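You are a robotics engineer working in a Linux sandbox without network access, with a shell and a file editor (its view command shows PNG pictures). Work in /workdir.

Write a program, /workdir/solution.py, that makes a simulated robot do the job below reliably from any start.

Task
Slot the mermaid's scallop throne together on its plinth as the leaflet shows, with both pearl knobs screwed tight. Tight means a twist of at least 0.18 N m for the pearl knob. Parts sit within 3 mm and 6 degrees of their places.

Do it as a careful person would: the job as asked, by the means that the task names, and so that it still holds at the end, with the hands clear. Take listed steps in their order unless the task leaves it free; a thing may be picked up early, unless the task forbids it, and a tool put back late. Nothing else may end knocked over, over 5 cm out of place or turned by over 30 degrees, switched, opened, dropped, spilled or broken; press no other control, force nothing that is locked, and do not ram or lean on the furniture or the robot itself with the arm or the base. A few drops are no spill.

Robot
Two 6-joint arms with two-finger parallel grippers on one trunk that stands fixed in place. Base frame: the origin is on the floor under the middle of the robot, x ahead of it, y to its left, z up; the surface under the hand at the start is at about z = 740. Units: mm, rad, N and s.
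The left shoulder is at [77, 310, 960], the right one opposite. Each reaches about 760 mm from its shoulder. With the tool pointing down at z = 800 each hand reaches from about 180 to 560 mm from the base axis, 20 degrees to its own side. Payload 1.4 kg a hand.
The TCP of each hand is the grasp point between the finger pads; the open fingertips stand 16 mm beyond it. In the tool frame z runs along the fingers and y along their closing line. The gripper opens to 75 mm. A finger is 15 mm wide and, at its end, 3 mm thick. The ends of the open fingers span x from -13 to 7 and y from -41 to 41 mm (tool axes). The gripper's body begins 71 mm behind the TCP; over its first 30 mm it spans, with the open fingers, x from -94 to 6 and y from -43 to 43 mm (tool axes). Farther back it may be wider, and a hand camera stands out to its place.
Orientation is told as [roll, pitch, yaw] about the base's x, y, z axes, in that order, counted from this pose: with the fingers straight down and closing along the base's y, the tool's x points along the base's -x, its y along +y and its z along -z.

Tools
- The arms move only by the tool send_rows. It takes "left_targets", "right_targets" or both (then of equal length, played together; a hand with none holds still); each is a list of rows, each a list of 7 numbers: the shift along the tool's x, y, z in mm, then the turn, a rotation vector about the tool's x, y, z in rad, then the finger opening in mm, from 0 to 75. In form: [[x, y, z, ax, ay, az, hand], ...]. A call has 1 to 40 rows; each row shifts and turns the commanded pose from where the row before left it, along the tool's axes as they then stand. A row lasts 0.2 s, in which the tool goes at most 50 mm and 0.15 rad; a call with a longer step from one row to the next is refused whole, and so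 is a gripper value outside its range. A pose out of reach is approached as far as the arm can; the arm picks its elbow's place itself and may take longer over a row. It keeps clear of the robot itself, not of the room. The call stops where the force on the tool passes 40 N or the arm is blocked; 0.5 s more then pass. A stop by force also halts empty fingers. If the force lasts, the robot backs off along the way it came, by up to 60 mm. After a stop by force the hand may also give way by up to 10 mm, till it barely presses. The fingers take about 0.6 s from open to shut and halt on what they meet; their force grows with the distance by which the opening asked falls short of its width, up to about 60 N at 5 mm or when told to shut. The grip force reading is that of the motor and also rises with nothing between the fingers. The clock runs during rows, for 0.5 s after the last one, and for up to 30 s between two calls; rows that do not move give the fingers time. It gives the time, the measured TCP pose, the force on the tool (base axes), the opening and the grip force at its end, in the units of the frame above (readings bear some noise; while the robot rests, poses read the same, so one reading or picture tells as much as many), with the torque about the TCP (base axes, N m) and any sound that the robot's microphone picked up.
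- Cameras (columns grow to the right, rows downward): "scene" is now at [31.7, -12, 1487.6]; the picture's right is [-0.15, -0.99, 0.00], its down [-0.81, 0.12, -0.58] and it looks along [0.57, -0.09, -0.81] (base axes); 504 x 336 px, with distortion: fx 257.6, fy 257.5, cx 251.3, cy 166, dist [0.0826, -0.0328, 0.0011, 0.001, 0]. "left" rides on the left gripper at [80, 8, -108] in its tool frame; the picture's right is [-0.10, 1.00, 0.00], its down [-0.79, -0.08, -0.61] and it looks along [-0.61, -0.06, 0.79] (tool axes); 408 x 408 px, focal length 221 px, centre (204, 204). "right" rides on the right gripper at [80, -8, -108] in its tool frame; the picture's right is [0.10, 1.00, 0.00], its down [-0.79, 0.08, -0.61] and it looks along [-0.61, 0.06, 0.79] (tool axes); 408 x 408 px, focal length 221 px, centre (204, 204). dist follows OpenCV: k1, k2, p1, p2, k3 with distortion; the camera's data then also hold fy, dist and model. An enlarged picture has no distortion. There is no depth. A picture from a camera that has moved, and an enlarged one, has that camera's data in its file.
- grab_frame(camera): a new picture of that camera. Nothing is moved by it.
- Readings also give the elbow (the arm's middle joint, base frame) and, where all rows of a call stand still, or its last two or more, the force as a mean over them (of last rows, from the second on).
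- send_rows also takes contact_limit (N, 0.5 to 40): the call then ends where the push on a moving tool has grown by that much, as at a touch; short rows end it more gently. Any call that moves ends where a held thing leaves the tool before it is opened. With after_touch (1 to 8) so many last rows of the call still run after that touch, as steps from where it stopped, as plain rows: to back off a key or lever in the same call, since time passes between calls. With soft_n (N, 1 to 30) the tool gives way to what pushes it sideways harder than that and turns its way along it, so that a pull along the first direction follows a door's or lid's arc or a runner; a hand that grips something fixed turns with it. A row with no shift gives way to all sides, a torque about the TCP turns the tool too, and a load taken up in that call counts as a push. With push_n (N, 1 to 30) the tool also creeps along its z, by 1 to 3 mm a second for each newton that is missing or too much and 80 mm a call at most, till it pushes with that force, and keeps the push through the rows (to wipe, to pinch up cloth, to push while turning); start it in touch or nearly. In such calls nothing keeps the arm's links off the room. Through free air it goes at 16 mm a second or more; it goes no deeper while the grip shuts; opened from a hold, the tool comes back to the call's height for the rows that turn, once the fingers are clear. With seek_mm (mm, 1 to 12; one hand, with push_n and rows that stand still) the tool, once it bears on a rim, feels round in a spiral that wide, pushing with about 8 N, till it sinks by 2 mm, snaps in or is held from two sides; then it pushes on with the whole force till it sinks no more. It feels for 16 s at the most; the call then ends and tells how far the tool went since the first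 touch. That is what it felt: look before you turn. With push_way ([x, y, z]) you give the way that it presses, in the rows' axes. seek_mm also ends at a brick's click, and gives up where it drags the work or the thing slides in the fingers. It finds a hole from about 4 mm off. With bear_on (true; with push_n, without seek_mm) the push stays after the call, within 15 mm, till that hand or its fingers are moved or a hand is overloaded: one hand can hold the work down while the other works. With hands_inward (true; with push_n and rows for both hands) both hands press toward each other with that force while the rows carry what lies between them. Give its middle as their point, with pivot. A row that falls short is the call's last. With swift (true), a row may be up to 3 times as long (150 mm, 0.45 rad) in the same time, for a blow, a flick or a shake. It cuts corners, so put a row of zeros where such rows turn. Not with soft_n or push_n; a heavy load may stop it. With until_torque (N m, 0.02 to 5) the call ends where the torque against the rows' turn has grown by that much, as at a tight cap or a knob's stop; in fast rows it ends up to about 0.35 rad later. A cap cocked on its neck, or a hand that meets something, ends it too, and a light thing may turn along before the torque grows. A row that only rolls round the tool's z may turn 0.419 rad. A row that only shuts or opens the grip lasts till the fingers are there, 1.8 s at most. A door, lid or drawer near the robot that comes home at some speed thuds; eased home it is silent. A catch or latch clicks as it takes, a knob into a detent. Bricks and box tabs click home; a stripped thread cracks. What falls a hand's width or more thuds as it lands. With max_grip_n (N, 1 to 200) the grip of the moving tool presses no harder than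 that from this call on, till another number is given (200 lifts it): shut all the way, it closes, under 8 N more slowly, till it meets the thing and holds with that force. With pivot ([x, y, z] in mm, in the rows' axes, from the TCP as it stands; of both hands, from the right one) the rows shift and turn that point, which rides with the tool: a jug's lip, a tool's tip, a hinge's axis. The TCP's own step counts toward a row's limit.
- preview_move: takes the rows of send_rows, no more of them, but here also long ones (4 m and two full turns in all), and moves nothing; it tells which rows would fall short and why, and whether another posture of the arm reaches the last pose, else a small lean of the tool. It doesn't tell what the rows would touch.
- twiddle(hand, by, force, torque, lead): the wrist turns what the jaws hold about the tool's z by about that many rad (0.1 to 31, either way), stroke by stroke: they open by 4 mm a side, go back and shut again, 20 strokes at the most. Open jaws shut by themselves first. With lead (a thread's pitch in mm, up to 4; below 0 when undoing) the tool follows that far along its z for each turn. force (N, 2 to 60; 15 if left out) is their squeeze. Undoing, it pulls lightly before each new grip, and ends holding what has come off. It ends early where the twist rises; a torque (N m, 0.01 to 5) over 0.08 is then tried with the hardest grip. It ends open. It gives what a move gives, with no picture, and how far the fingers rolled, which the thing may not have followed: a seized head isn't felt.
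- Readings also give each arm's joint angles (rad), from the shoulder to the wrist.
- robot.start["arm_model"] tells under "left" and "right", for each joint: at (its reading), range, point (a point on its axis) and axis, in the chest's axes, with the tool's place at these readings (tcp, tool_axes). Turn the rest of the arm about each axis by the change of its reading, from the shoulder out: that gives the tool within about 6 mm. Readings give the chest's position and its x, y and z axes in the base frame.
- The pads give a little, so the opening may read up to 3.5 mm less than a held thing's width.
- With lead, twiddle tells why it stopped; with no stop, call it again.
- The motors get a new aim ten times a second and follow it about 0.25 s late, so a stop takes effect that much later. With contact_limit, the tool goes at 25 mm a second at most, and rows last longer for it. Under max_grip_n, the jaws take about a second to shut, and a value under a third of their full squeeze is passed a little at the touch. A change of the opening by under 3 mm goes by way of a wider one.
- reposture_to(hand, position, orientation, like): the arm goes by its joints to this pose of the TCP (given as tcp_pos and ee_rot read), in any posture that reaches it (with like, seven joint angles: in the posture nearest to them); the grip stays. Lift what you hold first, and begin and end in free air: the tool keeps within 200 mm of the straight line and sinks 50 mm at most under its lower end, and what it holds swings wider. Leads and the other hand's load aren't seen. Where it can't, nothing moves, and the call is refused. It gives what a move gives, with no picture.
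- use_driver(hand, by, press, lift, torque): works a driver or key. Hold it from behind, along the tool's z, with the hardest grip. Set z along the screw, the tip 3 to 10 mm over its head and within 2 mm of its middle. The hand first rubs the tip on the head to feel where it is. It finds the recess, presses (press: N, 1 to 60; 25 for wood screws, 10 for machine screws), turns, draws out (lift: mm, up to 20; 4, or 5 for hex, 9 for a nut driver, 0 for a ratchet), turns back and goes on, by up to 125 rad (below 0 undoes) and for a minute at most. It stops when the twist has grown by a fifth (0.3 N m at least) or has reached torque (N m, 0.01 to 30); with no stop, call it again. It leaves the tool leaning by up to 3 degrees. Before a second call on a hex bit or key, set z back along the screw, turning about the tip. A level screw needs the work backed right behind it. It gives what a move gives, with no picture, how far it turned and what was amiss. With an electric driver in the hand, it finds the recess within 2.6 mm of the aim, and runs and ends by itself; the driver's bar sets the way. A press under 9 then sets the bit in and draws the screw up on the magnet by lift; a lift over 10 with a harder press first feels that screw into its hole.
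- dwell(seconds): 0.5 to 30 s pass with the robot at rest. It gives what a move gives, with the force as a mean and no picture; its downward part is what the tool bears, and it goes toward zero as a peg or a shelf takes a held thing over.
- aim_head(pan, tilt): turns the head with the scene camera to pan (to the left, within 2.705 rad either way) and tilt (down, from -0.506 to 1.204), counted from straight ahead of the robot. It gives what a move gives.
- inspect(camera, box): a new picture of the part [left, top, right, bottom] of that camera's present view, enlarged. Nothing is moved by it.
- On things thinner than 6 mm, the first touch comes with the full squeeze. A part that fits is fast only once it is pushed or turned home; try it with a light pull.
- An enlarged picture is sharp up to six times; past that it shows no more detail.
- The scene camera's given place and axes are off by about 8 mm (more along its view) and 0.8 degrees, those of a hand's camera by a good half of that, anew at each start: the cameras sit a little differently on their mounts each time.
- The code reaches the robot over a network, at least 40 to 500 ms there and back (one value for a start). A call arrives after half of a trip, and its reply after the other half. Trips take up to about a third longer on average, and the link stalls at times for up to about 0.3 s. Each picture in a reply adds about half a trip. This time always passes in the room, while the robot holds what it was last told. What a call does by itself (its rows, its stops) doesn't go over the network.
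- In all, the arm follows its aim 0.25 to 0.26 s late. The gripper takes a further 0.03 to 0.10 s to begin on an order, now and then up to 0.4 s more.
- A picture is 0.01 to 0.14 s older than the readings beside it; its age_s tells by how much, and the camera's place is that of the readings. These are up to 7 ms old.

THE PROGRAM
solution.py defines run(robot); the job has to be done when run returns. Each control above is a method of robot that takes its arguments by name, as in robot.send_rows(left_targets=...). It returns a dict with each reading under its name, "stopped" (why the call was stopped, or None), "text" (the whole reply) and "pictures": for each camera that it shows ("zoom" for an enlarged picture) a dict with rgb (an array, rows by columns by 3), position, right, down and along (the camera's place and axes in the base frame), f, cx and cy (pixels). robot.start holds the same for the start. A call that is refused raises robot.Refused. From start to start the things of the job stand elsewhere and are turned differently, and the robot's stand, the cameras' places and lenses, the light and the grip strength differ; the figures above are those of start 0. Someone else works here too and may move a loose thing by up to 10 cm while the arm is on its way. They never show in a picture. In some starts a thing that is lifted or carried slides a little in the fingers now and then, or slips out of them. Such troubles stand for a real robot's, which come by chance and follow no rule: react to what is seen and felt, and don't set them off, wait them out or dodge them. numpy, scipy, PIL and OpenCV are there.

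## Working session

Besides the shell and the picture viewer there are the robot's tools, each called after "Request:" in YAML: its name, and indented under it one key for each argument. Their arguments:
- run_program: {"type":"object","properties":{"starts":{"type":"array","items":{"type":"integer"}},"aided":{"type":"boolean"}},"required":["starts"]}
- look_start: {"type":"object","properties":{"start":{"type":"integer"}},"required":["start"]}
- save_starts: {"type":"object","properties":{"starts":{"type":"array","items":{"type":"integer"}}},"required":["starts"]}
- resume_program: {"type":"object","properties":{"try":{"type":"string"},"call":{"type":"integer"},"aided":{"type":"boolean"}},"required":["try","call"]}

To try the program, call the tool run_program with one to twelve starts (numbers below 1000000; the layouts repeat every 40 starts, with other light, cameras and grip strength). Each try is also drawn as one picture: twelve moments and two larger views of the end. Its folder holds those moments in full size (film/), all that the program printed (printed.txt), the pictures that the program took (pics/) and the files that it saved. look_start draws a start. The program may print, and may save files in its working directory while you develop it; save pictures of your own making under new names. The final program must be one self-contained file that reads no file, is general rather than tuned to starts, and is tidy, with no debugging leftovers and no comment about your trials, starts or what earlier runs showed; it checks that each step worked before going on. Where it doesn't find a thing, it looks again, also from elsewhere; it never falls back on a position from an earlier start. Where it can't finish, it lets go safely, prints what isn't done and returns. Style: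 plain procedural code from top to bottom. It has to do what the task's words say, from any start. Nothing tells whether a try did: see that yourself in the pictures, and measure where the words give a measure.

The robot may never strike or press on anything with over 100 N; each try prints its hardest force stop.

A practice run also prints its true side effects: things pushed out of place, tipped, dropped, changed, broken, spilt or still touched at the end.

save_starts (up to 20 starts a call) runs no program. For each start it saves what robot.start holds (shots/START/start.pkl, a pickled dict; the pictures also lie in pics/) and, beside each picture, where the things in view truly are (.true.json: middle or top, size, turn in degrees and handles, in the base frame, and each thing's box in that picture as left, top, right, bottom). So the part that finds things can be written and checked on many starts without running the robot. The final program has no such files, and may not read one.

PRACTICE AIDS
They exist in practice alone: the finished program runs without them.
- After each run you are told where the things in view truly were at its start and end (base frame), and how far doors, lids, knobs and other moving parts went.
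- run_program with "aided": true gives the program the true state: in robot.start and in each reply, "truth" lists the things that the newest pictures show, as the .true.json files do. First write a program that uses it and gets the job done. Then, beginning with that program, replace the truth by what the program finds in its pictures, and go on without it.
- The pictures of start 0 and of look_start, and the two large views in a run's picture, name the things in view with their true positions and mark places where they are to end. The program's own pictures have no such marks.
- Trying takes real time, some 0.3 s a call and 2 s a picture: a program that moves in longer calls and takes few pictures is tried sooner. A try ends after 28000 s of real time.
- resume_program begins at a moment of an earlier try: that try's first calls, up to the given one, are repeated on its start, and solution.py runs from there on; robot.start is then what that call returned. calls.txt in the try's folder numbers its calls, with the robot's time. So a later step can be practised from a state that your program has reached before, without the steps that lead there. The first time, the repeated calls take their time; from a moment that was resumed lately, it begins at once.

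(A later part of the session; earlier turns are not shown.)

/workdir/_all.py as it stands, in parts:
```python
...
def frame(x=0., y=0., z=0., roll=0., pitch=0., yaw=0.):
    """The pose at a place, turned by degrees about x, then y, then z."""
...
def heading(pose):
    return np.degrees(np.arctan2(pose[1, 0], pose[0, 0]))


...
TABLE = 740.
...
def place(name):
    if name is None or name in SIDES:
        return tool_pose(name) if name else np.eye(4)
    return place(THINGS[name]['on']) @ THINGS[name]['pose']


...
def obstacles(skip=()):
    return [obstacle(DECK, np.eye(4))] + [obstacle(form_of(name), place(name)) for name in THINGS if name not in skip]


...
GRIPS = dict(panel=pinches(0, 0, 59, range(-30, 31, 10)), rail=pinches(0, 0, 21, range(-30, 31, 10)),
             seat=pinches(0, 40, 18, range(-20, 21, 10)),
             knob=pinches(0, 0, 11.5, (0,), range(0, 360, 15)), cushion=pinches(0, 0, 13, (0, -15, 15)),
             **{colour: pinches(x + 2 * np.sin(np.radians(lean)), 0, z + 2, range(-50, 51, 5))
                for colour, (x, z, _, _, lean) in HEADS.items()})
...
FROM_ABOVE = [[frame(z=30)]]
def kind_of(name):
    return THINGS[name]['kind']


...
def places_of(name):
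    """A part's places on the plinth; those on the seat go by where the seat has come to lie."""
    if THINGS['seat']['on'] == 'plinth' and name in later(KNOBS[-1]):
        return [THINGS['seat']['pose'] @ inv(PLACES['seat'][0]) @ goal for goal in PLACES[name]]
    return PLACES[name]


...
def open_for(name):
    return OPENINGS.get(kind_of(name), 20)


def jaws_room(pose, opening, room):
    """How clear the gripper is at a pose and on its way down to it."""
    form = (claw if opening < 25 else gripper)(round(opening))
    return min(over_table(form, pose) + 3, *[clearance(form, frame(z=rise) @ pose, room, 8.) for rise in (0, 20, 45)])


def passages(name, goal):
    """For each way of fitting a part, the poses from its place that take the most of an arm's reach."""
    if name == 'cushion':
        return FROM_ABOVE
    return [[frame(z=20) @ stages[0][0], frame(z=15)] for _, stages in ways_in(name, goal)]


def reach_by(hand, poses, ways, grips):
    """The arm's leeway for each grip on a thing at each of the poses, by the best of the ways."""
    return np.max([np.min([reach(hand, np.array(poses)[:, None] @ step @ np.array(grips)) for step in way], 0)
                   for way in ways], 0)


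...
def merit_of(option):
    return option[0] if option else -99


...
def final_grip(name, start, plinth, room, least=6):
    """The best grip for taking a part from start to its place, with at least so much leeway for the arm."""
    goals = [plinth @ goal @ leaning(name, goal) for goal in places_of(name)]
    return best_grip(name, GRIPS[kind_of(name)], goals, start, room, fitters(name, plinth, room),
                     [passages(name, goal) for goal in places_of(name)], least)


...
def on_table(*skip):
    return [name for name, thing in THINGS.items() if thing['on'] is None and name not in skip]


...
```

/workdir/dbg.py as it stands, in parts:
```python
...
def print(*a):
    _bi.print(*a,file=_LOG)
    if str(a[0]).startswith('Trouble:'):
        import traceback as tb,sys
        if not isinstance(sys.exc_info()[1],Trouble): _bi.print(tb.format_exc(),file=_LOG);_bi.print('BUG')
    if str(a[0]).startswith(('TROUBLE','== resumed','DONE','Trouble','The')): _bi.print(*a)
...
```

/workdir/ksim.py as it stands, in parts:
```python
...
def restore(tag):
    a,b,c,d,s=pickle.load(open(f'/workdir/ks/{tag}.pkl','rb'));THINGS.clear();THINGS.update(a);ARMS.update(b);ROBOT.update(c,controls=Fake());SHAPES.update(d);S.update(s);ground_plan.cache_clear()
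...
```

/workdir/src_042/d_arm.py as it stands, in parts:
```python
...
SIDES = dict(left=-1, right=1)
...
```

```bash
cd /workdir; cat src/i_plan.py; cat src/k_fit.py
```

```text
# ---------------------------------------------------------------- how things are held and where they go

PAD = 8.
RIBS = (('purple 1', 3), ('purple 2', -3), ('orange 1', 2), ('orange 2', -2), ('yellow 1', 1), ('yellow 2', -1),
        ('pink 1', 0))
IN_PLATE_RACK = {name: frame(0, y, 8) for name, y in zip(('rail 1', 'rail 2', 'panel 1', 'panel 2'), ROWS)}
IN_RIB_RACK = {name: frame(x, y, 22.3, pitch=2 * (name != 'pink 1')) for name, x, y in (
    ('purple 1', -75, -63), ('orange 2', -75, -21), ('pink 1', -75, 21), ('orange 1', -75, 63),
    ('yellow 2', 25, -63), ('purple 2', 25, 21), ('yellow 1', 25, 63))}
KNOBS = ('knob 1', 'knob 2')

# The places on the plinth, in the leaflet's order; a part fits each of its places in any of the ways listed.
PLACES = {'panel 1': [frame(-45, 0, 10, yaw=yaw) for yaw in (90, -90)],
          'panel 2': [frame(45, 0, 10, yaw=yaw) for yaw in (90, -90)],
          'rail 1': [frame(0, 28, 50, yaw=yaw) for yaw in (0, 180)],
          'rail 2': [frame(0, -28, 50, yaw=yaw) for yaw in (0, 180)],
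          'seat': [frame(z=80)],
          **{name: [frame(*post, 87, yaw=yaw) for yaw in range(0, 360, 20)] for name, post in zip(KNOBS, POSTS)},
          **{name: [frame(21 * k, 40, 103, yaw=yaw) for yaw, fits in ((0, k >= 0), (180, k <= 0)) if fits]
             for name, k in RIBS},
          'cushion': [frame(0, -8, 87, yaw=yaw) for yaw in (0, 180)]}


def pinches(x, y, z, tilts, yaws=(0, 180)):
    """Poses of the tool with the middle of its pads at a point."""
    return [frame(x, y, z, pitch=tilt, yaw=yaw) @ DOWN @ frame(z=-PAD) for tilt in tilts for yaw in yaws]


def tilt_of(pose):
    return np.degrees(np.arccos(np.clip(-np.array(pose)[..., 2, 2], -1, 1)))


GRIPS = dict(panel=pinches(0, 0, 59, range(-30, 31, 10)), rail=pinches(0, 0, 21, range(-30, 31, 10)),
             seat=pinches(0, 40, 18, range(-20, 21, 10)),
             knob=pinches(0, 0, 11.5, (0,), range(0, 360, 15)), cushion=pinches(0, 0, 13, (0, -15, 15)),
             **{colour: pinches(x + 2 * np.sin(np.radians(lean)), 0, z + 2, range(-50, 51, 5))
                for colour, (x, z, _, _, lean) in HEADS.items()})
FAR_GRIPS = dict(knob=GRIPS['knob'] + pinches(0, 0, 13, (25, 15, -15, -25, -35), range(0, 360, 15)),
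                 cushion=[grip for x in (0, -22, 22) for grip in pinches(x, 0, 13, (15, 0, -15, -25, -35, -45))])
HANDLES = {'yellow 2': pinches(13, 0, 48, range(-30, 31, 15)), 'pink 1': pinches(0, 0, 52, range(-40, 41, 10)),
           'rail 1': GRIPS['rail']}
THICKNESS = dict(seat=22, knob=26, cushion=54)
OPENINGS = dict(seat=44, knob=48, cushion=75)
FROM_ABOVE = [[frame(z=30)]]


def kind_of(name):
    return THINGS[name]['kind']


def later(name):
    return list(PLACES)[list(PLACES).index(name) + 1:]


def places_of(name):
    """A part's places on the plinth; those on the seat go by where the seat has come to lie."""
    if THINGS['seat']['on'] == 'plinth' and name in later(KNOBS[-1]):
        return [THINGS['seat']['pose'] @ inv(PLACES['seat'][0]) @ goal for goal in PLACES[name]]
    return PLACES[name]


def leaning(name, goal):
    """The cushion goes down with its front edge first, so that the fingers keep clear of the ribs."""
    if name != 'cushion':
        return np.eye(4)
    front = -goal[1, 1]
    return frame(y=25 * front) @ frame(roll=-12 * front) @ frame(y=-25 * front)


def thickness(name):
    return THICKNESS.get(kind_of(name), 6)


def open_for(name):
    return OPENINGS.get(kind_of(name), 20)


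def jaws_room(pose, opening, room):
    """How clear the gripper is at a pose and on its way down to it."""
    form = (claw if opening < 25 else gripper)(round(opening))
    return min(over_table(form, pose) + 3, *[clearance(form, frame(z=rise) @ pose, room, 8.) for rise in (0, 20, 45)])


def passages(name, goal):
    """For each way of fitting a part, the poses from its place that take the most of an arm's reach."""
    if name == 'cushion':
        return FROM_ABOVE
    return [[frame(z=20) @ stages[0][0], frame(z=15)] for _, stages in ways_in(name, goal)]


def reach_by(hand, poses, ways, grips):
    """The arm's leeway for each grip on a thing at each of the poses, by the best of the ways."""
    return np.max([np.min([reach(hand, np.array(poses)[:, None] @ step @ np.array(grips)) for step in way], 0)
                   for way in ways], 0)


def best_grip(name, grips, goals, start=None, room=None, hands=SIDES, ways=None, least=6):
    """The merit, hand, grip and goal that give the most reach and room at a thing's place and at one of its goals."""
    start, room = place(name) if start is None else start, room or obstacles(family(name))
    options = []
    for hand in hands:
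        near = reach_by(hand, [start], FROM_ABOVE, grips)[0]
        for goal, ways_there in zip(goals, ways or [FROM_ABOVE] * len(goals)):
            far = np.minimum(near, reach_by(hand, [goal], ways_there, grips)[0])
            options += [(min(spare, 35) + .02 * spare - tilt_of(grip) ** 2 / 110, hand, grip, goal)
                        for spare, grip in zip(far, grips) if spare > least]
    best = None
    for merit, hand, grip, goal in sorted(options, key=lambda option: -option[0]):
        if best and merit < best[0]:
            break
        gaps = [jaws_room(start @ grip, open_for(name), room)]
        if gaps[0] > 1:
            gaps.append(jaws_room(goal @ grip, thickness(name) + 7, room))
        merit -= 3 * sum(6 - min(room_left, 6) for room_left in gaps)
        if min(gaps) > 1 and (not best or merit > best[0]):
            best = merit, hand, grip, goal
    return best


def merit_of(option):
    return option[0] if option else -99


def fitters(name, plinth, room):
    """The hands that may fit a part; a knob needs a wrist with room to turn at its place."""
    return [hand for hand in SIDES if name not in KNOBS or stroke_of(hand, name, plinth, room)[0] >= 40]


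def final_grip(name, start, plinth, room, least=6):
    """The best grip for taking a part from start to its place, with at least so much leeway for the arm."""
    goals = [plinth @ goal @ leaning(name, goal) for goal in places_of(name)]
    return best_grip(name, GRIPS[kind_of(name)], goals, start, room, fitters(name, plinth, room),
                     [passages(name, goal) for goal in places_of(name)], least)


# ---------------------------------------------------------------- where to build

@lru_cache
def ground_plan(kind):
    """The corners and the sides of a shape as seen from above."""
    hull = ConvexHull(np.vstack(SHAPES[kind]['solids'])[:, :2])
    corners = hull.points[hull.vertices]
    return np.c_[corners, np.zeros(len(corners)), np.ones(len(corners))].T, hull.equations


def apart(name, poses, other_name, other_pose):
    """The gap on the table between a thing at each of the poses and another thing."""
    (corners, sides), (other_corners, other_sides) = ground_plan(kind_of(name)), ground_plan(kind_of(other_name))
    poses = inv(other_pose) @ np.array(poses)
    return np.maximum((other_sides @ (poses @ corners)[..., (0, 1, 3), :]).min(-1).max(-1),
                      (sides @ (np.linalg.inv(poses) @ other_corners)[..., (0, 1, 3), :]).min(-1).max(-1))


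def beyond_table(name, poses):
    return (ROBOT['table'] @ (np.array(poses) @ ground_plan(kind_of(name))[0])[..., (0, 1, 3), :]).max((-1, -2))


def on_table(*skip):
    return [name for name, thing in THINGS.items() if thing['on'] is None and name not in skip]


def slide_path(start, goal, count=6, bend=1):
    """A board's poses from start to goal; it goes sideways and turns near the robot (bend 1) or far from it (-1)."""
    (x, y), turn = (goal - start)[:2, 3], wrap(heading(goal) - heading(start))
    shares = np.arange(1, count + 1) / count
    early, late = 1 - (1 - shares) ** 1.45, shares ** 1.45
    ahead, aside = (early, late) if x * bend < 0 else (late, early)
    return [frame(x * a, y * b) @ start @ frame(yaw=turn * b) for a, b in zip(ahead, aside)]


def tow_path(start, goal, post, count):
    """The plinth's poses while one post is led to its place.

    The plinth trails behind the post, and the pads' friction can turn it only a little more or less than that.
    """
    pin, poses = frame(*post), [start]
    for wanted in slide_path(start @ pin, goal @ pin, count):
        now = poses[-1] @ pin
        x, y = (inv(now) @ wanted)[:2, 3]
        trail, hold = np.degrees((post[0] * y - post[1] * x, 28 * np.hypot(x, y))) / 20000
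        turn = np.clip(wrap(heading(goal) - heading(now)), trail - hold, trail + hold)
        poses.append(frame(*wanted[:3, 3], yaw=heading(now) + turn) @ inv(pin))
    return poses[1:]


def path_of(name, goal, bend=1):
    """A board's poses on its way to a goal; the plinth is towed by its posts in turn."""
    if name != 'plinth':
        return slide_path(place(name), goal, bend=bend)
    poses = [place(name)]
    for post, count in zip(POSTS * 2, (4, 2, 1)):
        poses += tow_path(poses[-1], goal, post, count)
    return poses[1:]


def cramp(name, paths, others):
    """By how many mm a board's paths come too near to other things, given with their poses."""
    worst = np.zeros(len(paths))
    for other_name, pose in others:
        wanted = np.minimum(apart(name, place(name), other_name, pose) + np.linspace(-3, 12, paths.shape[1]), 18)
        worst = np.maximum(worst, (wanted - apart(name, paths, other_name, pose)).max(-1))
    return worst


def ease(hand, poses, grips, ways=FROM_ABOVE):
    """How comfortable each grip is on a thing at each of the poses."""
    return (np.minimum(reach_by(hand, poses, ways, grips), 40) - tilt_of(grips) ** 2 / 110).astype(np.float32)


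def merits(plinths, racks, names):
    """For each pair of places of the plinth and the rib rack, the comfort of the steps, mainly of the hardest."""
    steps = []
    for name in names:
        grips, best = GRIPS[kind_of(name)], np.full((len(plinths), len(racks)), -999, np.float32)
        if name in IN_RIB_RACK:
            room = [obstacle(form_of(rib), place(rib)) for rib in later(name) if rib in IN_RIB_RACK]
        else:
            room = obstacles([*BOARDS, *PLACES])
        if kind_of(name) not in FAR_GRIPS:
            grips = [grip for grip in grips if jaws_room(place(name) @ grip, open_for(name), room) > 2] or grips
        for hand in SIDES:
            there = np.max([ease(hand, plinths @ goal @ leaning(name, goal), grips, passages(name, goal))
                            for goal in PLACES[name][:2]], 0)
            if name in IN_RIB_RACK:
                here = ease(hand, racks @ IN_RIB_RACK[name], grips)
            else:
                here = ease(hand, [place(name)], grips) + (999 if kind_of(name) in FAR_GRIPS else 10)
            for k in range(len(grips)):
                np.maximum(best, np.minimum(there[:, k, None], here[:, k]), out=best)
        steps.append(best)
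    hardest = np.min(steps, 0)
    return hardest - 1.5 * (14 - hardest).clip(0) + np.mean(steps, 0) - 40


def choices(name, goals, fixed, bend=1):
    """Those of a board's goals that lie on the table and have a way to them, their paths and their costs."""
    start = place(name)
    goals = np.array([start, *goals])
    goals = goals[beyond_table(name, goals) < max(30, beyond_table(name, start) + 1)]
    paths = np.array([path_of(name, goal, bend) for goal in goals])
    costs = 2 * cramp(name, paths, [(other_name, place(other_name)) for other_name in fixed])
    costs += np.minimum(2 * cramp(name, paths, [('cushion', place('cushion'))]), 12)
    costs[0] = -4
    costs += .15 * beyond_table(name, goals).clip(0) + np.array([gap(start, goal) for goal in goals]) @ (.03, .16)
    return goals[costs < 40], paths[costs < 40], costs[costs < 40]


AT_HOME = np.array([46, 28])  # mm and degrees from its first place within which the rib rack has to end


def homes():
    """Places of the rib rack that count as its first one."""
    return np.array([frame(x, y) @ ROBOT['rack home'] @ frame(yaw=turn) for x in range(-36, 1, 12)
                     for y in range(-24, 37, 12) for turn in range(-24, 25, 8) if np.hypot(x, y) < 39])


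def home_costs(racks):
    """How far from home each place of the rib rack is, and how awkward it is to take the last rib there."""
    away = np.array([gap(ROBOT['rack home'], rack) for rack in racks])
    last = racks @ IN_RIB_RACK['pink 1']
    easy = np.max([ease(hand, last, GRIPS['pink']).max(1) for hand in SIDES], 0)
    return 25 - easy.clip(None, 25) + away @ (.2, .2) + 999 * (away >= AT_HOME).any(1)


def return_costs(racks):
    """How hard it would be to draw the rib rack home from each of its places."""
    easy = np.max([ease(hand, racks @ IN_RIB_RACK['pink 1'], HANDLES['pink 1']).max(1) for hand in SIDES], 0)
    turns = np.array([gap(ROBOT['rack home'], rack)[1] for rack in racks])
    return 3 * (18 - easy).clip(0) + (turns - 30).clip(0)


def plan_places():
    """Where to draw the rib rack and then the plinth, so that the arms reach all that they have to."""
    x, y, yaw = *place('rib rack')[:2, 3], heading(place('rib rack'))
    fixed = on_table('rib rack', 'plinth', 'cushion', *KNOBS)
    racks = [frame(x - near, y + left, TABLE, yaw=yaw + turn)
             for near in range(15, 196, 15) for left in range(-150, 76, 15) for turn in range(-24, 37, 12)]
    racks, _, rack_costs = choices('rib rack', racks, fixed + ['plinth'])
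    plinths, paths, costs = choices('plinth', [frame(x, y, TABLE, yaw=yaw) for x in range(290, 480, 12)
                                               for y in range(-240, 60, 12) for yaw in range(-110, -9, 10)], fixed)
    costs += np.min([cost + 2 * (20 - apart('plinth', plinths, 'rib rack', home)).clip(0)
                     for home, cost in zip(homes(), home_costs(homes()))], 0)
    costs += [.22 * max(0, heading(plinth) + 55) for plinth in plinths]  # the head should see the ribs' faces
    score = merits(paths[:, -1], racks, PLACES) - costs[:, None] - rack_costs
    best = -np.inf, None, None
    for k in np.argsort(-score.max(0)):
        better = np.nonzero(score[:, k] > best[0])[0]
        if len(better):
            total = score[better, k] - 2 * cramp('plinth', paths[better], [('rib rack', racks[k])])
            best = max(best, (total.max(), plinths[better[total.argmax()]], racks[k]), key=lambda plan: plan[0])
    return best[1:]


def rib_merit(name, rack):
    """The merit of a rib's best grip when it's its turn, with the rack at a pose."""
    plinth, waiting = place('plinth'), family('rib rack')
    parts = [(form_of(rib), plinth @ places_of(rib)[0] if name in later(rib) else rack @ THINGS[rib]['pose'])
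             for rib in waiting[1:] if rib != name]
    room = obstacles(waiting) + [obstacle(*part) for part in parts + [(form_of('rib rack'), rack)]]
    return merit_of(final_grip(name, rack @ THINGS[name]['pose'], plinth, room))


def rack_move(names, goals, more_costs):
    """The best of these places of the rib rack for fitting the named ribs, and the bend of the way to it."""
    options = {}
    for bend in (1, -1):
        racks, _, costs = choices('rib rack', goals, on_table('rib rack', 'cushion'), bend)
        costs += more_costs(racks) - merits(place('plinth')[None], racks, names)[0].clip(None, 0) / 2
        for cost, rack in zip(costs, racks):
            if cost < options.get(rack.tobytes(), [np.inf])[0]:
                options[rack.tobytes()] = cost, rack, bend
    best = np.inf, None, None
    for cost, rack, bend in sorted(options.values(), key=lambda option: option[0])[:120]:
        for name in names:
            if cost < best[0]:
                cost += max(0, 15 - rib_merit(name, rack))
        if cost < best[0]:
            best = cost, rack, bend
    return best[1:]


def nearer_plate_rack():
    """Where the plate rack should stand: where it does, or a little nearer if its last panel is hard to reach."""
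    goals = [frame(x, y) @ place('plate rack') @ frame(yaw=turn)
             for x, y, turn in product((-24, -36), (-12, 0, 12), range(-20, 21, 10))]
    goals, _, costs = choices('plate rack', goals, on_table('plate rack', 'cushion'))
    room = obstacles(family('plate rack'))
    easy = [merit_of(best_grip('panel 2', GRIPS['panel'], [pose], pose, room))
            for pose in goals @ IN_PLATE_RACK['panel 2']]
    return goals[(np.minimum(easy, 20) - costs).argmax()]


# ---------------------------------------------------------------- fitting the parts
# The joints are too soft and sticky to hit a slot outright. So a part goes in tilted: its lowest corner lands in the
# opening, is pushed against the opening's sides, and only then is the part set upright and pressed home.

def gauge(hand, name, goal):
    """Measures a held part against the plinth and what stands on it."""
    solids = np.vstack(form_of(name)['solids'])
    box = block(*np.c_[np.minimum(solids.min(0) - 15, (-70, -55, 0)),
                       np.maximum(solids.max(0) + 10, (70, 55, 0))].ravel())
    points = np.vstack([carry(pose, box) for pose in (place(name), place('plinth') @ goal)])
    from_head = spot('plinth', points)
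    from_hand, doubt = sight(hand, ['plinth'], points)
    if in_hand(hand, name, [from_hand, from_head] if doubt < CLEAR else [from_hand]).max() < .35:
        raise Trouble(f'the {name} is not seen in the fingers')
    if doubt >= CLEAR:
        pose, shares, _ = locate([from_head], form_of(name), place(name), (2, 2, 1.5, .7, .7, .7),
                                 [blockers([name])], 8)
        if shares[0] > .5:
            learn_error(hand, pose @ inv(THINGS[name]['pose']))


def stage(pose, force, allowed=None, stride=3.):
    """A pose for a part, the force at its leading point, the miss that is allowed there, and the mm a row."""
    return pose, force, allowed, stride


def corner_stages(half, foot, depth, pitch, push, inside, x, y):
    """For a foot that goes into a closed slot; its corner at the signs x and y lands so far inside of the slot's."""
    point, corner = (half * x, 3 * y, foot), np.array([(half + .4) * x, 3.4 * y, foot + depth])

    def pose(along, across, z, share=1.):
        return tilted(point, corner - (along * x, across * y, -z), -8 * y * share, pitch * x * share)

    return point, [stage(pose(*inside, 0), (0, 0, -2)), stage(pose(inside[0], 0, -1), (0, 2.5 * y, -2), 5),
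                   stage(pose(0, 0, -4), (push * x, 1.2 * y, -2), 5), stage(pose(0, 0, -7, 0), (x, y, -3), 4)]


def rail_stages(x, y):
    """For a rail, which drops into the panels' notches and is slid to and fro, tail down, till its own notches catch.

    The panels lean along with it at first, so each slide has to go well beyond the rail's place.
    """
    point = (0, 3 * y, 0)
    slides = [stage(tilted(point, (12 * way, 3 * y, z), 0, -pitch * x), (push * way, 0, -3.5), None, 2.)
              for way, z, pitch in ((x, 16, 6), (-x, 11, 4), (x, 11, 3.5)) for push in (1, 2.5, 4)]
    return point, [stage(tilted(point, (-2 * x, 0, 30), -8 * y), (0, 0, -3)),
                   stage(tilted(point, (-2 * x, 3.4 * y, 29), -8 * y), (0, 2 * y, -3), 12),
                   stage(tilted(point, (-2 * x, 3 * y, 18), 0, -6 * x), (0, 0, -2), 9),
                   *slides, stage(tilted(point, (0, 3 * y, 4)), (0, 0, -2), 8)]


def seat_stages(x):
    """For the seat, whose holes catch on the front of the posts' tips; lower down it is drawn off them again."""
    point, rise = (0, POSTS[0][1], 0), POST_TOP - 80
    return point, [stage(tilted(point, (0, point[1] - 3, rise), 8), (0, 0, -2)),
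                   stage(tilted(point, (0, point[1], rise - 1), 8), (.8 * x, 2.5, -2), 5),
                   stage(tilted(point, (0, point[1], rise - 3), 6), (-.8 * x, 2, -2), 5),
                   stage(tilted(point, (0, point[1], rise - 8)), (0, .5, -2), 4),
                   stage(tilted(point, (0, point[1] - 1, 2)), (0, -2.5, -3), 7, 2.)]


def knob_stages(x):
    """For a knob, whose bore catches on the side of the post's tip."""
    point, rise = (0, 0, 0), POST_TOP - 87
    return point, [stage(tilted(point, (-4 * x, 0, rise + .5), 0, -10 * x), (0, 0, -2)),
                   stage(tilted(point, (x, 0, rise - 1), 0, -10 * x), (2 * x, 0, -2), 9),
                   stage(tilted(point, (0, 0, rise - 4)), (.5 * x, 0, -3), 3.5)]


def ways_in(name, goal):
    """The ways to fit a part: each a leading point of it and a list of stages."""
    kind, signs = kind_of(name), list(product((-1, 1), (-1, 1)))
    if kind == 'panel':
        return [corner_stages(45, 0, 10, 3, 3, (4.5, 3.4), x, y) for x, y in signs]
    if kind == 'rail':
        return [rail_stages(x, -np.sign(goal[1, 3] * goal[1, 1])) for x in (-1, 1)]
    if kind in ('seat', 'knob'):
        return [(seat_stages if kind == 'seat' else knob_stages)(x) for x in (-1, 1)]
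    if kind == 'pink':
        return [corner_stages(6, -TENON, TENON, 5, 2, (2.5, 4.2), x, y) for x, y in signs]
    return [corner_stages(6, -TENON, TENON, 7, 2, (2.8, 4.2), -1, y) for y in (-1, 1)]


def comfort(hand, name, goal, way, room):
    tools = [place('plinth') @ goal @ pose @ inv(THINGS[name]['pose']) for pose, *_ in way[1]]
    return (min(reach(hand, [frame(z=15) @ tool for tool in tools]).min(), 30)
            + 4 * min(clearance(claw(6), tool, room, 6.) for tool in tools))


def miss_of(name, goal):
    """The shift (mm) and the turn (degrees) of a part from its place."""
    step = to_step(inv(place('plinth') @ goal) @ place(name))
    return step[:3], np.degrees(step[3:])


def press_home(hand, name, goal, sag):
    """Presses a part that has entered all the way down; tells whether it got there."""
    wiggle(hand, name, place('plinth') @ goal, (0, 0, -TENON * (name in IN_RIB_RACK)), sag, 2, push=6)
    if miss_of(name, goal)[0][2] > 4:
        return False
    gauge(hand, name, goal)
    x, y, z = miss_of(name, goal)[0]
    return max(abs(x), abs(y)) < 5 and -7 < z < 2.5


def insert(hand, name, goal, finish):
    """Works a held part into its place, trying one way after the other; returns the arm's sag there.

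    When a way is tried again, it makes up for how far off the part landed before.
    """
    room = obstacles([name])
    ways = sorted(ways_in(name, goal), key=lambda way: -comfort(hand, name, goal, way, room))
    best = comfort(hand, name, goal, ways[0], room)
    ways = [(*way, np.zeros(2)) for way in ways if comfort(hand, name, goal, way, room) > best - 15]
    travel_over(hand, place('plinth') @ goal @ ways[0][1][0][0] @ inv(THINGS[name]['pose']), 32)
    gauge(hand, name, goal)
    for point, (landing, *stages), offset in (ways * 6)[:6]:
        first = frame(*offset) @ landing[0]
        for rise in (18, 9):
            bring(hand, name, frame(z=rise) @ place('plinth') @ goal @ first)
        gauge(hand, name, goal)
        home = place('plinth') @ goal
        for rise in (5, 3.5):
            bring(hand, name, frame(z=rise) @ home @ first)
        sag = lag(hand)
        bring(hand, name, home @ first, 3, landing[1], point, sag)
        landed = carry(inv(home) @ place(name), point) - carry(landing[0], point)
        offset[:] = (offset - .6 * landed[:2]).clip(-2.5, 2.5)
        for pose, force, allowed, stride in stages:
            x, y, z = carry(inv(home) @ place(name), point) - carry(pose, point)
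            if z > -3 and (allowed or x * force[0] <= 0):
                bring(hand, name, home @ pose, stride, home[:3, :3] @ force, point, sag)
                x, y, z = carry(inv(home) @ place(name), point) - carry(pose, point)
                if allowed and max(abs(x), abs(y), z - 1) > allowed:
                    break
        else:
            if finish(hand, name, goal, sag):
                return sag
        bring(hand, name, place(name), sag=sag)
        shift(hand, (0, 0, 12 + (first - inv(home) @ place(name))[2, 3]), 4)
    raise Trouble(f'the {name} does not go in')


def measure_place(hand, name, goal):
    """How far (mm, degrees) a part that has been let go is from its place; a hand over it may help to see that."""
    put(name, place('plinth') @ goal, None)
    points = surround(name, 45)
    views = [spot('plinth', points)]
    if hand:
        from_hand, doubt = sight(hand, ['plinth'], points)
        views = [from_hand] + views if doubt < CLEAR else views
    put(name, place('plinth') @ goal, 'plinth')
    if not (remeasure(name, views, (9, 9, .5, .5, .5, 6), 12) if name == 'cushion'
            else remeasure(name, views, (2,) * 6)):
        raise Trouble(f'the {name} is not seen in its place')
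    return np.linalg.norm(miss_of(name, goal), axis=1)


def check_place(hand, name, goal):
    if (measure_place(hand, name, goal) > (2.6, 5.5)).any():
        raise Trouble(f'the {name} is not quite in its place')
```

```bash
cd /workdir; cat kv.py | head -50; cat src/l_start.py; cat src/j_handle.py
```

```text
from ksim import *
def plan_img(extra=(),text=''):
    im=np.full((560,1000,3),255,np.uint8);P=lambda p:(np.c_[480-np.array(p)[:,1],700-np.array(p)[:,0]]*.95).astype(np.int32)
    tb=ROBOT['table'];ys,xs=np.mgrid[:560,:1000];X=700-ys/.95;Y=480-xs/.95
    im[(X[...,None]*tb[:,0]+Y[...,None]*tb[:,1]+tb[:,2]).max(-1)>0]=215
    for n in THINGS:
        for s in form_of(n)['solids'][:2]:
            cv2.polylines(im,[cv2.convexHull(P(carry(place(n),s)))],True,(0,0,0) if THINGS[n]['on'] is None else (200,0,200))
        if THINGS[n]['on'] is None: cv2.putText(im,n,tuple(P([place(n)[:3,3]])[0].tolist()),0,.4,(0,100,0))
    for n,pose in extra: cv2.polylines(im,[cv2.convexHull(P(carry(pose,np.vstack(form_of(n)['solids']))))],True,(255,0,0))
    cv2.putText(im,text,(3,14),0,.5,(0,0,255));return im
def verbose():
    wrap_('plan_places',lambda old:(lambda r:(print('PLAN',r[0][:2,3],heading(r[0]),r[1][:2,3],heading(r[1])),r)[1])(old()))
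    def d(old,n,p,*a):
        e=p(6)[-1];s=place(n);old(n,p,*a);print('DRAG',n,s[:2,3],round(heading(s)),'to',e[:2,3],round(heading(e)),'got',place(n)[:2,3],round(heading(place(n))))
    wrap_('drag',d)
    wrap_('set_down',lambda old,h,n:(old(h,n),print('SET',h,n,place(n)[:2,3],round(heading(place(n))))))
if __name__=='__main__':
    ims=[]
    for a in sys.argv[1:]:
        restore(a);ims.append(plan_img(text=a))
    show(ims,cols=2,width=2000)


# ---------------------------------------------------------------- finding out where things are

LOOKOUTS = (('left', 330, 120), ('right', 330, -170), ('left', 450, 200), ('right', 450, -150), ('right', 330, -380),
            ('left', 330, 330))


def find_boards(chart):
    """Finds the boards that stand on the table, unless they are still where they were."""
    for name in loose_boards():
        pose, shares, _ = locate([chart], whole(name), place(name), ON_TABLE, [[]])
        if shares[0] < SURE + .1 or name == 'seat':
            pose, shares, _ = max((pose, shares, None), board_on_map(chart, name), key=lambda fit: fit[1][0])
        if shares[0] < SURE - .15:
            raise Trouble(f'the {name} is not found')
        put(name, pose, None)


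def hand_map(hand, x, y):
    """A map of the table as a hand's camera sees it from above a point."""
    travel(hand, pointing((x, y, 960), 0, 12))
    chart = map_from([sight(hand, loose_boards(), layers(oblong(x, y, 900, 900), TABLE))[0]])
    chart['image'][covered(chart, [], 3)] = 0
    park(hand)
    return chart


def find_loose(chart):
    """Finds the cushion and the knobs that have yet to be fitted; what the head can't see, the hands look for.

    A knob is in doubt if it lies out of reach, or where a close look found none; a second sighting settles the latter.
    """
    loose = [name for name in (*KNOBS, 'cushion') if name not in THINGS or THINGS[name]['on'] is None]
    count, cushion, knobs, seen = len(set(loose) & set(KNOBS)), None, [], []

    def doubt(pose):
        far = min(np.linalg.norm((pose[:3, 3] - shoulder(hand))[:2]) for hand in SIDES) > 640
        misses, sightings = (sum(gap(pose, near)[0] < 14 for near in poses) for poses in (ROBOT['empty spots'], seen))
        return 9 * far + max(0, 3 * misses - 1 - sightings)

    for lookout in (None, *LOOKOUTS):
        chart = hand_map(*lookout) if lookout else chart
        cushion = cushion_on_map(chart) if cushion is None else cushion
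        found = knobs_on_map(chart)
        knobs += [pose for pose in found if all(gap(pose, known)[0] > 30 for known in knobs)]
        seen += found
        if sum(not doubt(pose) for pose in knobs) >= count and (cushion is not None or 'cushion' not in loose):
            break
    knobs = sorted(sorted(knobs, key=doubt)[:count], key=lambda pose: -pose[1, 3])
    for name, pose in zip(loose, knobs + [None] * (count - len(knobs)) + [cushion]):
        if pose is None:
            raise Trouble(f'the {name} is not found')
        THINGS[name] = dict(kind=name.split()[0], on=None, pose=pose)


def survey(pan):
    """Finds all things with the head turned to pan, and learns where the hands truly are."""
    THINGS.clear()
    for hand in SIDES:
        ARMS[hand]['sightings'] = []
        park(hand)
    act('aim_head', pan=pan, tilt=1.)
    ROBOT['lens'] = ROBOT['controls'].grab_frame(camera='scene')['pictures']['scene']
    ROBOT['head'] = camera_pose(ROBOT['lens'])
    for name in BOARDS:
        THINGS[name] = dict(kind=name, on=None, pose=np.eye(4))
    for holder, parts in (('plate rack', IN_PLATE_RACK), ('rib rack', IN_RIB_RACK)):
        THINGS.update({name: dict(kind=name[:-2], on=holder, pose=pose) for name, pose in parts.items()})
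    chart = table_map()
    for name in BOARDS:
        pose, shares, _ = board_on_map(chart, name)
        if shares[0] < SURE - .15:
            raise Trouble(f'the {name} is not found')
        put(name, pose, None)
    chart['pose'] = level_head() @ chart['pose']
    ROBOT['rack home'] = place('rib rack')
    find_loose(chart)
    note_clutter(chart)
    for hand, name in (('right', 'plinth'), ('left', 'rib rack')):
        middle = place(name)[:3, 3]
        way = outward(hand, middle)
        travel(hand, pointing(middle - 90 * way + 200 * UP, np.degrees(np.arctan2(way[1], way[0])), 20))
        if sight(hand, [name], surround(name, 40))[1] > 2:
            raise Trouble(f'the {hand} camera does not find the {name}')
        park(hand)


def set_up(robot):
    """Calibrates the hands' cameras and surveys the table, if need be with the head turned another way."""
    ROBOT.update({'controls': robot, 'reply': robot.start, 'empty spots': []})
    for hand in SIDES:
        picture = robot.start['pictures'][hand]
        ARMS[hand] = dict(aim=read_pose(hand), opening=75, sightings=[], mount=camera_mount(hand, picture),
                          lens=picture)
    for pan in (-.15, -.3, 0.):
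        try:
            return survey(pan)
        except Trouble as trouble:
            print(f'Trouble: {trouble}')
    raise Trouble('not all things are found')


def back_off(hand):
    """Takes a hand up from its work, with what it holds; a thing that it has lost counts as lying under it."""
    relax(hand)
    for name in family(hand)[1:]:
        if not holds(hand, name):
            put(name, flat(place(name)), None)
    if tool_pose(hand)[2, 3] < 1000:
        draw_off(hand, 0 if family(hand)[1:] else np.clip(width(hand) + 10, 20, 75))
    park(hand)


def look_again():
    """Clears the view and finds all things on the table anew."""
    for hand in SIDES:
        back_off(hand)
    chart = table_map()
    find_boards(chart)
    find_loose(chart)
    for name in on_table():
        if kind_of(name) in (*HEADS, 'panel', 'rail'):
            raise Trouble(f'the {name} has been dropped')
    for hand in SIDES:
        for name in family(hand)[1:]:
            if THINGS[name].get('spot') is not None:
                set_down(hand, name)


# ---------------------------------------------------------------- taking things up and moving them about the table

PLAY = np.array([8, 8, 0, 0, 0, .12])


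def approach(hand, name, grip_pose, opening=None):
    """Brings the open fingers round a thing, which is found anew from just above."""
    holder = THINGS[name]['on']
    park(other(hand))
    room = obstacles([name])
    roomy = [wide for wide in (32, 26)
             if wide > open_for(name) and clearance(claw(wide), place(name) @ grip_pose, room) > 10]
    ARMS[hand]['opening'] = opening or [*roomy, open_for(name)][0]
    rise = np.vstack(form_of(name)['solids'])[:, 2].max() - grip_pose[2, 3] + 42
    travel_over(hand, place(name) @ grip_pose, rise)
    if holder:
        remeasure(name, study(hand, holder, surround(holder, 10)), (3, .5, .3, 2, 2, 1))
    elif name in BOARDS:
        study(hand, name, surround(name, 15))
    else:
        doubt = sight(hand, loose_boards(), surround(name, 250))[1]
        spread = NEAR_TABLE if name == 'cushion' else (30, 30, 0 if doubt < CLEAR else 6, 0, 0, 0)
        if not remeasure(name, [hand_view(hand, surround(name, 35))], spread, 18):
            ROBOT['empty spots'].append(place(name))
            raise Trouble(f'the {name} is not where it was')
    pose = place(name) @ grip_pose
    glide(hand, frame(z=rise - 22) @ pose)
    settle(hand, frame(z=rise - 26) @ pose, 2.5, 2)
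    glide(hand, pose, 6)
    settle(hand, pose)
    if gap(tool_pose(hand), pose)[0] > 5:
        raise Trouble(f'the fingers do not get round the {name}')


def holds(hand, name):
    return -4 < width(hand) - thickness(name) < 2.5


def take(hand, name, grip_pose):
    """Grips a thing and lifts it clear of its holder."""
    approach(hand, name, grip_pose)
    holder, sag = THINGS[name]['on'], lag(hand)
    grip(hand, 0)
    if not holds(hand, name):
        raise Trouble(f'the grip on the {name} failed')
    slid = to_step(inv(tool_pose(hand)) @ place(name) @ grip_pose) * (1, 0, 1, 0, 1, 0)
    THINGS[name].update(on=hand, pose=from_step(slid) @ inv(grip_pose))
    if holder and (name, holder) != ('seat', 'plate rack'):
        draw_out(hand, name, holder, sag)
    else:
        lift(hand, 32, 5)
    if not holds(hand, name):
        raise Trouble(f'the {name} has slipped out of the fingers')


def draw_out(hand, name, rack, sag):
    """Sets a gripped part upright in its rack and draws it out; a part that jams would take the rack along."""
    square = heading(place(rack)) + 90 * round((heading(place(name)) - heading(place(rack))) / 90)
    upright, held = frame(*place(name)[:3, 3], yaw=square), inv(tool_pose(hand)) @ place(rack)
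    for _ in range(3):
        bring(hand, name, upright, sag=sag)
        wiggle(hand, name, upright, (0, 0, 0), sag, 3, rise=36)
        if place(name)[2, 3] > upright[2, 3] + 27:
            return
        view, hiding = hand_view(hand, surround(rack, 10)), [blockers(family(rack))]
        stayed, followed = (locate([view], whole(rack), pose, (2, 2, 2, 3, 3, 3), hiding, 5)[1][0]
                            for pose in (place(rack), tool_pose(hand) @ held))
        if followed < stayed + .05:
            return
    bring(hand, name, upright, sag=sag)
    let_go(hand, name, rack, sag)
    raise Trouble(f'the {name} sticks in the {rack}')


def bring(hand, name, pose, stride=6., force=(0, 0, 0), point=(0, 0, 0), sag=None):
    """Aims to bring a held thing to a pose, and to press there with a force (N, base axes) at a point of it."""
    aim = nudged(as_read(hand, pose @ inv(THINGS[name]['pose'])), lag(hand) if sag is None else sag)
    play(hand, line(ARMS[hand]['aim'], pressing(hand, aim, np.array(force), carry(pose, point)), stride))
    if not holds(hand, name):
        raise Trouble(f'the {name} has slipped out of the fingers')


def tilted(point, to, roll=0., pitch=0., yaw=0.):
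    """A part's pose, from its place, that is turned and has a point of it at another."""
    return frame(*to, roll, pitch, yaw) @ frame(*-np.array(point, float))


def wiggle(hand, name, pose, point, sag, rounds, push=0., rise=0.):
    """Rocks a part a little about a point, while pressing it down or drawing it up."""
    aims, count = [], 6 * rounds
    for k, angle in enumerate(np.arange(count + 1) * np.pi / 3):
        size = min(1, (count - k) / 3)
        rocked = pose @ tilted(point, point, size * np.sin(angle), size * np.cos(angle), .8 * size * np.sin(angle / 2))
        aim = nudged(as_read(hand, frame(z=rise * k / count) @ rocked @ inv(THINGS[name]['pose'])), sag)
        aim = pressing(hand, aim, -push * min(1, (k + 2) / 6) * UP, carry(pose, point))
        aims += line((aims or [ARMS[hand]['aim']])[-1], aim, 10)
    play(hand, aims)


def draw_off(hand, opening):
    grip(hand, opening)
    lift(hand, 45)


def let_go(hand, name, holder, sag):
    """Unloads the arm, opens the fingers a little and draws them up off the thing."""
    bring(hand, name, place(name), sag=sag)
    put(name, place(name), holder)
    draw_off(hand, thickness(name) + (12 if name == 'cushion' else 8))


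def drag(name, path_to, handle, grips):
    """Slides a board by a handle, which is a thing that stands in it or the board's own post.

    path_to gives so many poses of its way. Where no grip lasts to the end, the hand leans a little sideways or the
    board goes a part of that way.
    """
    count = int(max(np.array(gap(place(name), path_to(6)[-1])) / (8, 2.5))) + 2
    lengths = count, count // 2, count // 4 + 1
    for steps, lean in (*product(lengths, (0, 3.5)), *product(lengths, (7,))):
        end = path_to(count)[steps - 1] @ inv(place(name)) @ place(handle)
        leant = [grip_pose @ frame(roll=roll) for grip_pose in grips for roll in {-lean, lean}]
        option = best_grip(handle, leant, [end], room=obstacles([handle]))
        if option:
            break
    else:
        raise Trouble(f'no hand can draw the {name}')
    _, hand, grip_pose, _ = option
    approach(hand, handle, grip_pose)
    sag, opening = lag(hand), ARMS[hand]['opening']
    grip(hand, 0)
    if not holds(hand, handle):
        raise Trouble(f'the grip on the {handle} failed')
    held = inv(place(name)) @ tool_pose(hand)
    tools = [pose @ held for pose in [place(name)] + path_to(count)[:steps]]
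    pull, aims = 7. if name == 'plinth' else 2.5, []
    for k, (before, tool) in enumerate(zip(tools, tools[1:])):
        way = (tool - before)[:3, 3]
        force = pull * min(1, (k + 1) / 3) * way / np.linalg.norm(way)
        aims += line((aims or [ARMS[hand]['aim']])[-1],
                     pressing(hand, nudged(as_read(hand, tool), sag), force, tool[:3, 3]), 20)
    play(hand, aims)
    for _ in range(2):
        shift(hand, between(tool_pose(hand), tools[-1]) * (.8, .8, 0, 0, 0, .8), 5)
    relax(hand)
    put(name, flat(tool_pose(hand) @ inv(held)), None)
    grip(hand, opening)
    lift(hand, 85, 8, (0, .4, -.4, .8, -.8, 1.5, -1.5))
    park(hand)
    find_board(name)


def find_board(name):
    """Finds a board in full view that may have shifted and turned a good deal."""
    view, hiding, start = head_view(surround(name, 50)), [blockers(family(name))], place(name)
    fits = [locate([view], whole(name), start @ frame(yaw=turn), ON_TABLE, hiding, 45, (-3, 0, 3))
            for turn in range(-27, 28, 9)]
    pose, shares, _ = max(fits, key=lambda fit: fit[1][0])
    if shares[0] < SURE:
        raise Trouble(f'the {name} is not where it should be')
    put(name, flat(pose), None)


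def draw_rack(name, goal, handle, slack=(10, 6), bend=1):
    """Draws a rack to within slack (mm, degrees) of a goal; each pull goes on by the handle's play."""
    play_left = between(place(name), goal).clip(-PLAY, PLAY) * .7
    for _ in range(4):
        if (np.array(gap(place(name), goal)) < slack).all():
            return
        target = nudged(goal, play_left)
        drag(name, lambda count: slide_path(place(name), target, count, bend), handle, HANDLES[handle])
        play_left = between(place(name), target).clip(-PLAY, PLAY)
    if (np.array(gap(place(name), goal)) > (24, 14)).any():
        raise Trouble(f'the {name} does not follow')


def draw_plinth(goal, slack):
    """Tows the plinth to a goal, by its posts in turn; the fingers twist on the post the way that it has to turn."""
    for post in POSTS * 2:
        pin = frame(*post)
        if gap(place('plinth') @ pin, goal @ pin)[0] > slack:
            twist = np.clip(wrap(heading(goal) - heading(tow_path(place('plinth'), goal, post, 6)[-1])), -12, 12)
            drag('plinth', lambda count: [pose @ pin @ frame(yaw=twist * (k + 1) / count) @ inv(pin)
                                          for k, pose in enumerate(tow_path(place('plinth'), goal, post, count))],
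                 'plinth', pinches(*post, 56, (0, -15, -25, -35), range(0, 360, 15)))


def outlook(name, plinth, rack):
    """The obstacles as they will stand when it is a loose thing's turn."""
    earlier = [part for part in PLACES if name in later(part)]
    moved = [(form_of('plinth'), plinth)] + [(form_of(part), plinth @ PLACES[part][0]) for part in earlier]
    moved.append((form_of('rib rack'), place('rib rack')) if name == 'cushion' else (whole('rib rack'), rack))
    return obstacles([*earlier, name, 'plinth', *family('rib rack')]) + [obstacle(*part) for part in moved]


def lies_well(name, pose, plinth, room):
    return merit_of(final_grip(name, pose, plinth, room)) > 10


def free_spots(name, start, others, *teams):
    """Places on the table clear of the others, the best first: roomy, near, and in reach of a hand from each team."""
    spots = np.array([frame(x, y, TABLE) for x in range(220, 600, 20) for y in range(-460, 420, 20)])
    spots = spots[beyond_table(name, spots) < -15]
    gaps = np.min([apart(name, spots, *thing) for thing in others], 0).clip(None, 60)
    spare = np.min([np.max([reach(hand, spots @ GRIPS['knob'][0]) for hand in team or SIDES], 0) for team in teams], 0)
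    order = np.argsort(.04 * np.linalg.norm((spots - start)[:, :3, 3], axis=1) - gaps - spare.clip(None, 40))
    return spots[order[gaps[order] > 4]]


def awkward(name, poses, plinth):
    """Tells where the cushion should not wait for the ribs: behind the throne, or near the end of the arms' reach."""
    spare = np.max([reach(hand, poses @ GRIPS['knob'][0]) for hand in SIDES], 0)
    behind = np.linalg.norm((poses - plinth @ frame(y=150))[..., :2, 3], axis=-1) < 220
    return (behind | (spare < 70)) & (name == 'cushion' and THINGS['pink 1']['on'] == 'rib rack')


def moves_of(name, start, others, margin, plinth, then):
    """The hands, grips and goals that take a loose thing from start to a free spot, the best spots first."""
    now = obstacles([name])
    grips = np.array([grip for grip in FAR_GRIPS[kind_of(name)] if jaws_room(start @ grip, open_for(name), now) > 1])
    movers = [hand for hand in SIDES if len(grips) and reach_by(hand, [start], FROM_ABOVE, grips).max() > 6]
    spots = free_spots(name, start, others, movers, fitters(name, plinth, then))
    for free in spots[np.argsort(awkward(name, spots, plinth), kind='stable')] if movers else ():
        goals = [free @ frame(yaw=heading(start) + turn) for turn in (0, 30, -30, 60, -60, 90, -90)]
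        goals = [goal for goal in goals
                 if beyond_table(name, goal) < -10 and min(apart(name, goal, *thing) for thing in others) > margin]
        move = best_grip(name, grips, goals, start, now, movers)
        if move:
            yield move[1:]


def stow(name, plinth, rack):
    """If need be, moves a loose thing out of the boards' ways, or to where a hand can take it up upright at its turn.

    A thing that lies far off may take two moves for that.
    """
    start, now, then = place(name), obstacles([name]), outlook(name, plinth, rack)
    swept = [(board, pose) for board, goal in (('plinth', plinth), ('rib rack', rack))
             for pose in path_of(board, goal) if gap(place(board), goal)[0] > 1]
    in_the_way = any(apart(name, start, board, pose) < min(apart(name, start, board, place(board)) - 4, 14)
                     for board, pose in swept)
    may_stay = not in_the_way and lies_well(name, start, plinth, then)
    if may_stay and not awkward(name, start, plinth):
        return
    others = swept + [(thing, place(thing)) for thing in on_table(name)] + [('rib rack', ROBOT['rack home'])]

    def moves(pose, count):
        return islice(moves_of(name, pose, others, 18 if swept or may_stay else 8, plinth, then), count)

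    def good(move, margin=0):
        _, grip_pose, goal = move
        return (clearance(gripper(open_for(name)), goal @ grip_pose, now) > margin
                and not (may_stay and awkward(name, goal, plinth)) and lies_well(name, goal, plinth, then))

    plans = chain(([move] for margin in (12, 0) for move in moves(start, 60) if good(move, margin)),
                  ([first, move] for first in moves(start, 0 if may_stay else 40)
                   for move in moves(first[2], 12) if good(move)),
                  ([move] for move in moves(start, 1) if in_the_way))
    for hand, grip_pose, THINGS[name]['spot'] in next(plans, ()):
        take(hand, name, grip_pose)
        set_down(hand, name)


def turn_seat():
    """Lays the seat on the empty plate rack for a new grip, if no one grip suits both how it lies and its place."""
    name, plinth, room = 'seat', place('plinth'), obstacles(['seat', 'plate rack'])
    best = merit_of(final_grip(name, place(name), plinth, obstacles([name]))), None
    if best[0] > 10:
        return
    for x, y, yaw in product((0, -25, 25), (-20, -45), range(-30, 61, 15)):
        goal = place('plate rack') @ frame(x, y, 16, yaw=yaw)
        move = best_grip(name, GRIPS[name], [goal])
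        merit = min(merit_of(move), merit_of(final_grip(name, goal, plinth, room)), 30)
        if merit > best[0] and clearance(form_of(name), goal, room) > 10:
            best = merit, move
    if best[1]:
        _, hand, grip_pose, THINGS[name]['spot'] = best[1]
        take(hand, name, grip_pose)
        set_down(hand, name)


def set_down(hand, name):
    """Sets a held thing down at its spot, which is on the table or, if higher, on the plate rack."""
    goal = THINGS[name]['spot']
    travel_over(hand, goal @ inv(THINGS[name]['pose']), 35)
    sight(hand, loose_boards(), carry(goal, block(-250, 250, -250, 250, 0, 50)))
    bring(hand, name, frame(z=10) @ goal)
    sag, height = lag(hand), goal[2, 3] - TABLE
    bring(hand, name, goal, 3, (0, 0, -2.5), sag=sag)
    let_go(hand, name, None, sag)
    put(name, frame(z=height) @ flat(place(name)), 'plate rack' if height > 8 else None)
    THINGS[name]['spot'] = None
```

```bash
cd /workdir; cat > t50.py <<'E'
from kv import *
restore('1022:4')
print({n:(place(n)[:2,3].round(),round(heading(place(n)))) for n in on_table()})
for pl in (place('plinth'),frame(290,24,TABLE,yaw=-50),frame(294,27,TABLE,yaw=-60)):
  for name in ('rail 1','rail 2','seat'):
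    grips=GRIPS[kind_of(name)]
    for hand in SIDES:
        near=reach_by(hand,[place(name)],FROM_ABOVE,grips)[0]
        print(name,hand,'near',near.round())
        for g in places_of(name):
            print('   far',reach_by(hand,[pl@g],passages(name,g),grips)[0].round())
    print('  room',[round(jaws_room(place(name)@g,open_for(name),obstacles([name]))) for g in grips])
    print(name, merit_of(final_grip(name,place(name),pl,obstacles([name]))))
  print()
E
python3 t50.py 2>&1 | head -90; cat src/d_arm.py
```

```text
Traceback (most recent call last):
  File "/workdir/t50.py", line 2, in <module>
    restore('1022:4')
    ~~~~~~~^^^^^^^^^^
  File "/workdir/ksim.py", line 114, in restore
    a,b,c,d,s=pickle.load(open(f'/workdir/ks/{tag}.pkl','rb'));THINGS.clear();THINGS.update(a);ARMS.update(b);ROBOT.update(c,controls=Fake());SHAPES.update(d);S.update(s);ground_plan.cache_clear()
                          ~~~~^^^^^^^^^^^^^^^^^^^^^^^^^^^^^^^
FileNotFoundError: [Errno 2] No such file or directory: '/workdir/ks/1022:4.pkl'

# ---------------------------------------------------------------- the arms' joints

SIDES = dict(left=-1, right=1)
LOWEST = np.array([-2.583, -1.536, .035, -1.536, .035, -2.059])
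HIGHEST = np.array([3.019, 2.059, 3.054, 1.536, 3.107, 2.059])
STIFFNESS = np.array([80, 80, 80, 10, 10, 10])
UPPER_ARM, FOREARM = 264., np.hypot(245, 60)
FLANGE = frame(166.3, 0, -44, pitch=90)
DOWN = frame(pitch=180)


def shoulder(hand):
    return np.array([60., -300 * SIDES[hand], 960])


def links(hand, joints):
    """The poses of the six links and of the tool."""
    side, (a, b, c, d, e, f) = SIDES[hand], np.degrees(joints)
    poses = [frame(*shoulder(hand), yaw=side * a)]
    for step in (frame(20, pitch=b), frame(z=UPPER_ARM, pitch=c - 90), frame(245, 0, 60, pitch=d),
                 frame(74, yaw=side * (90 - e)), frame(roll=side * f), FLANGE):
        poses.append(poses[-1] @ step)
    return poses


def solve(hand, poses):
    """The joint angles for one or many poses of the tool, and how many mm the arm could still stretch."""
    side, wrist = SIDES[hand], poses @ inv(FLANGE)
    x, y, z = np.moveaxis(wrist[..., :3, 3] - shoulder(hand), -1, 0)
    pan = np.arctan2(y, x)
    ahead = np.cos(pan)[..., None] * wrist[..., 0, :3] + np.sin(pan)[..., None] * wrist[..., 1, :3]
    aside = np.cos(pan)[..., None] * wrist[..., 1, :3] - np.sin(pan)[..., None] * wrist[..., 0, :3]
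    pitch = np.arctan2(-wrist[..., 2, 0], ahead[..., 0])
    up = np.sin(pitch)[..., None] * ahead + np.cos(pitch)[..., None] * wrist[..., 2, :3]
    out, rise = np.hypot(x, y) - 20 - 74 * np.cos(pitch), z + 74 * np.sin(pitch)
    span = np.hypot(out, rise)
    bend = np.arccos(np.clip((span ** 2 - UPPER_ARM ** 2 - FOREARM ** 2) / (2 * UPPER_ARM * FOREARM), -1, 1))
    upper = np.arctan2(out, rise) - np.arctan2(FOREARM * np.sin(bend), UPPER_ARM + FOREARM * np.cos(bend))
    elbow = bend + np.arctan2(60, 245)
    joints = np.stack([side * pan, upper, elbow, pitch - upper - elbow + np.pi / 2,
                       np.pi / 2 - side * np.arcsin(aside[..., 0].clip(-1, 1)),
                       side * np.arctan2(up[..., 1], up[..., 2])], -1)
    return joints, UPPER_ARM + FOREARM - span


def leeway(hand, poses):
    """How far the poses are from the end of the arm's reach, in mm; a degree at a joint's limit counts 2 mm."""
    joints, slack = solve(hand, poses)
    return np.minimum(slack, 2 * np.degrees(np.minimum(joints - LOWEST, HIGHEST - joints).min(-1)))


def jacobian(hand, joints):
    poses, side = links(hand, joints), SIDES[hand]
    axes = [pose[:3, k] * sign for pose, k, sign in zip(poses, (2, 1, 1, 1, 2, 0), (side, 1, 1, 1, -side, side))]
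    return np.array([np.r_[np.cross(axis, poses[-1][:3, 3] - pose[:3, 3]), axis] for axis, pose in zip(axes, poses)]).T


def pointing(place, yaw=0., pitch=0.):
    """The tool's pose with the fingers down, raised forward by pitch and then turned by yaw."""
    return frame(*place, pitch=-pitch, yaw=yaw) @ DOWN


def nudged(pose, step):
    """A pose shifted, and turned about its own origin, in the base's axes."""
    return frame(*(pose[:3, 3] + step[:3])) @ from_step(np.r_[0, 0, 0, step[3:]]) @ frame(*-pose[:3, 3]) @ pose


def between(a, b):
    """The step that nudges pose a into pose b."""
    return np.r_[b[:3, 3] - a[:3, 3], to_step(b @ inv(a))[3:]]
```

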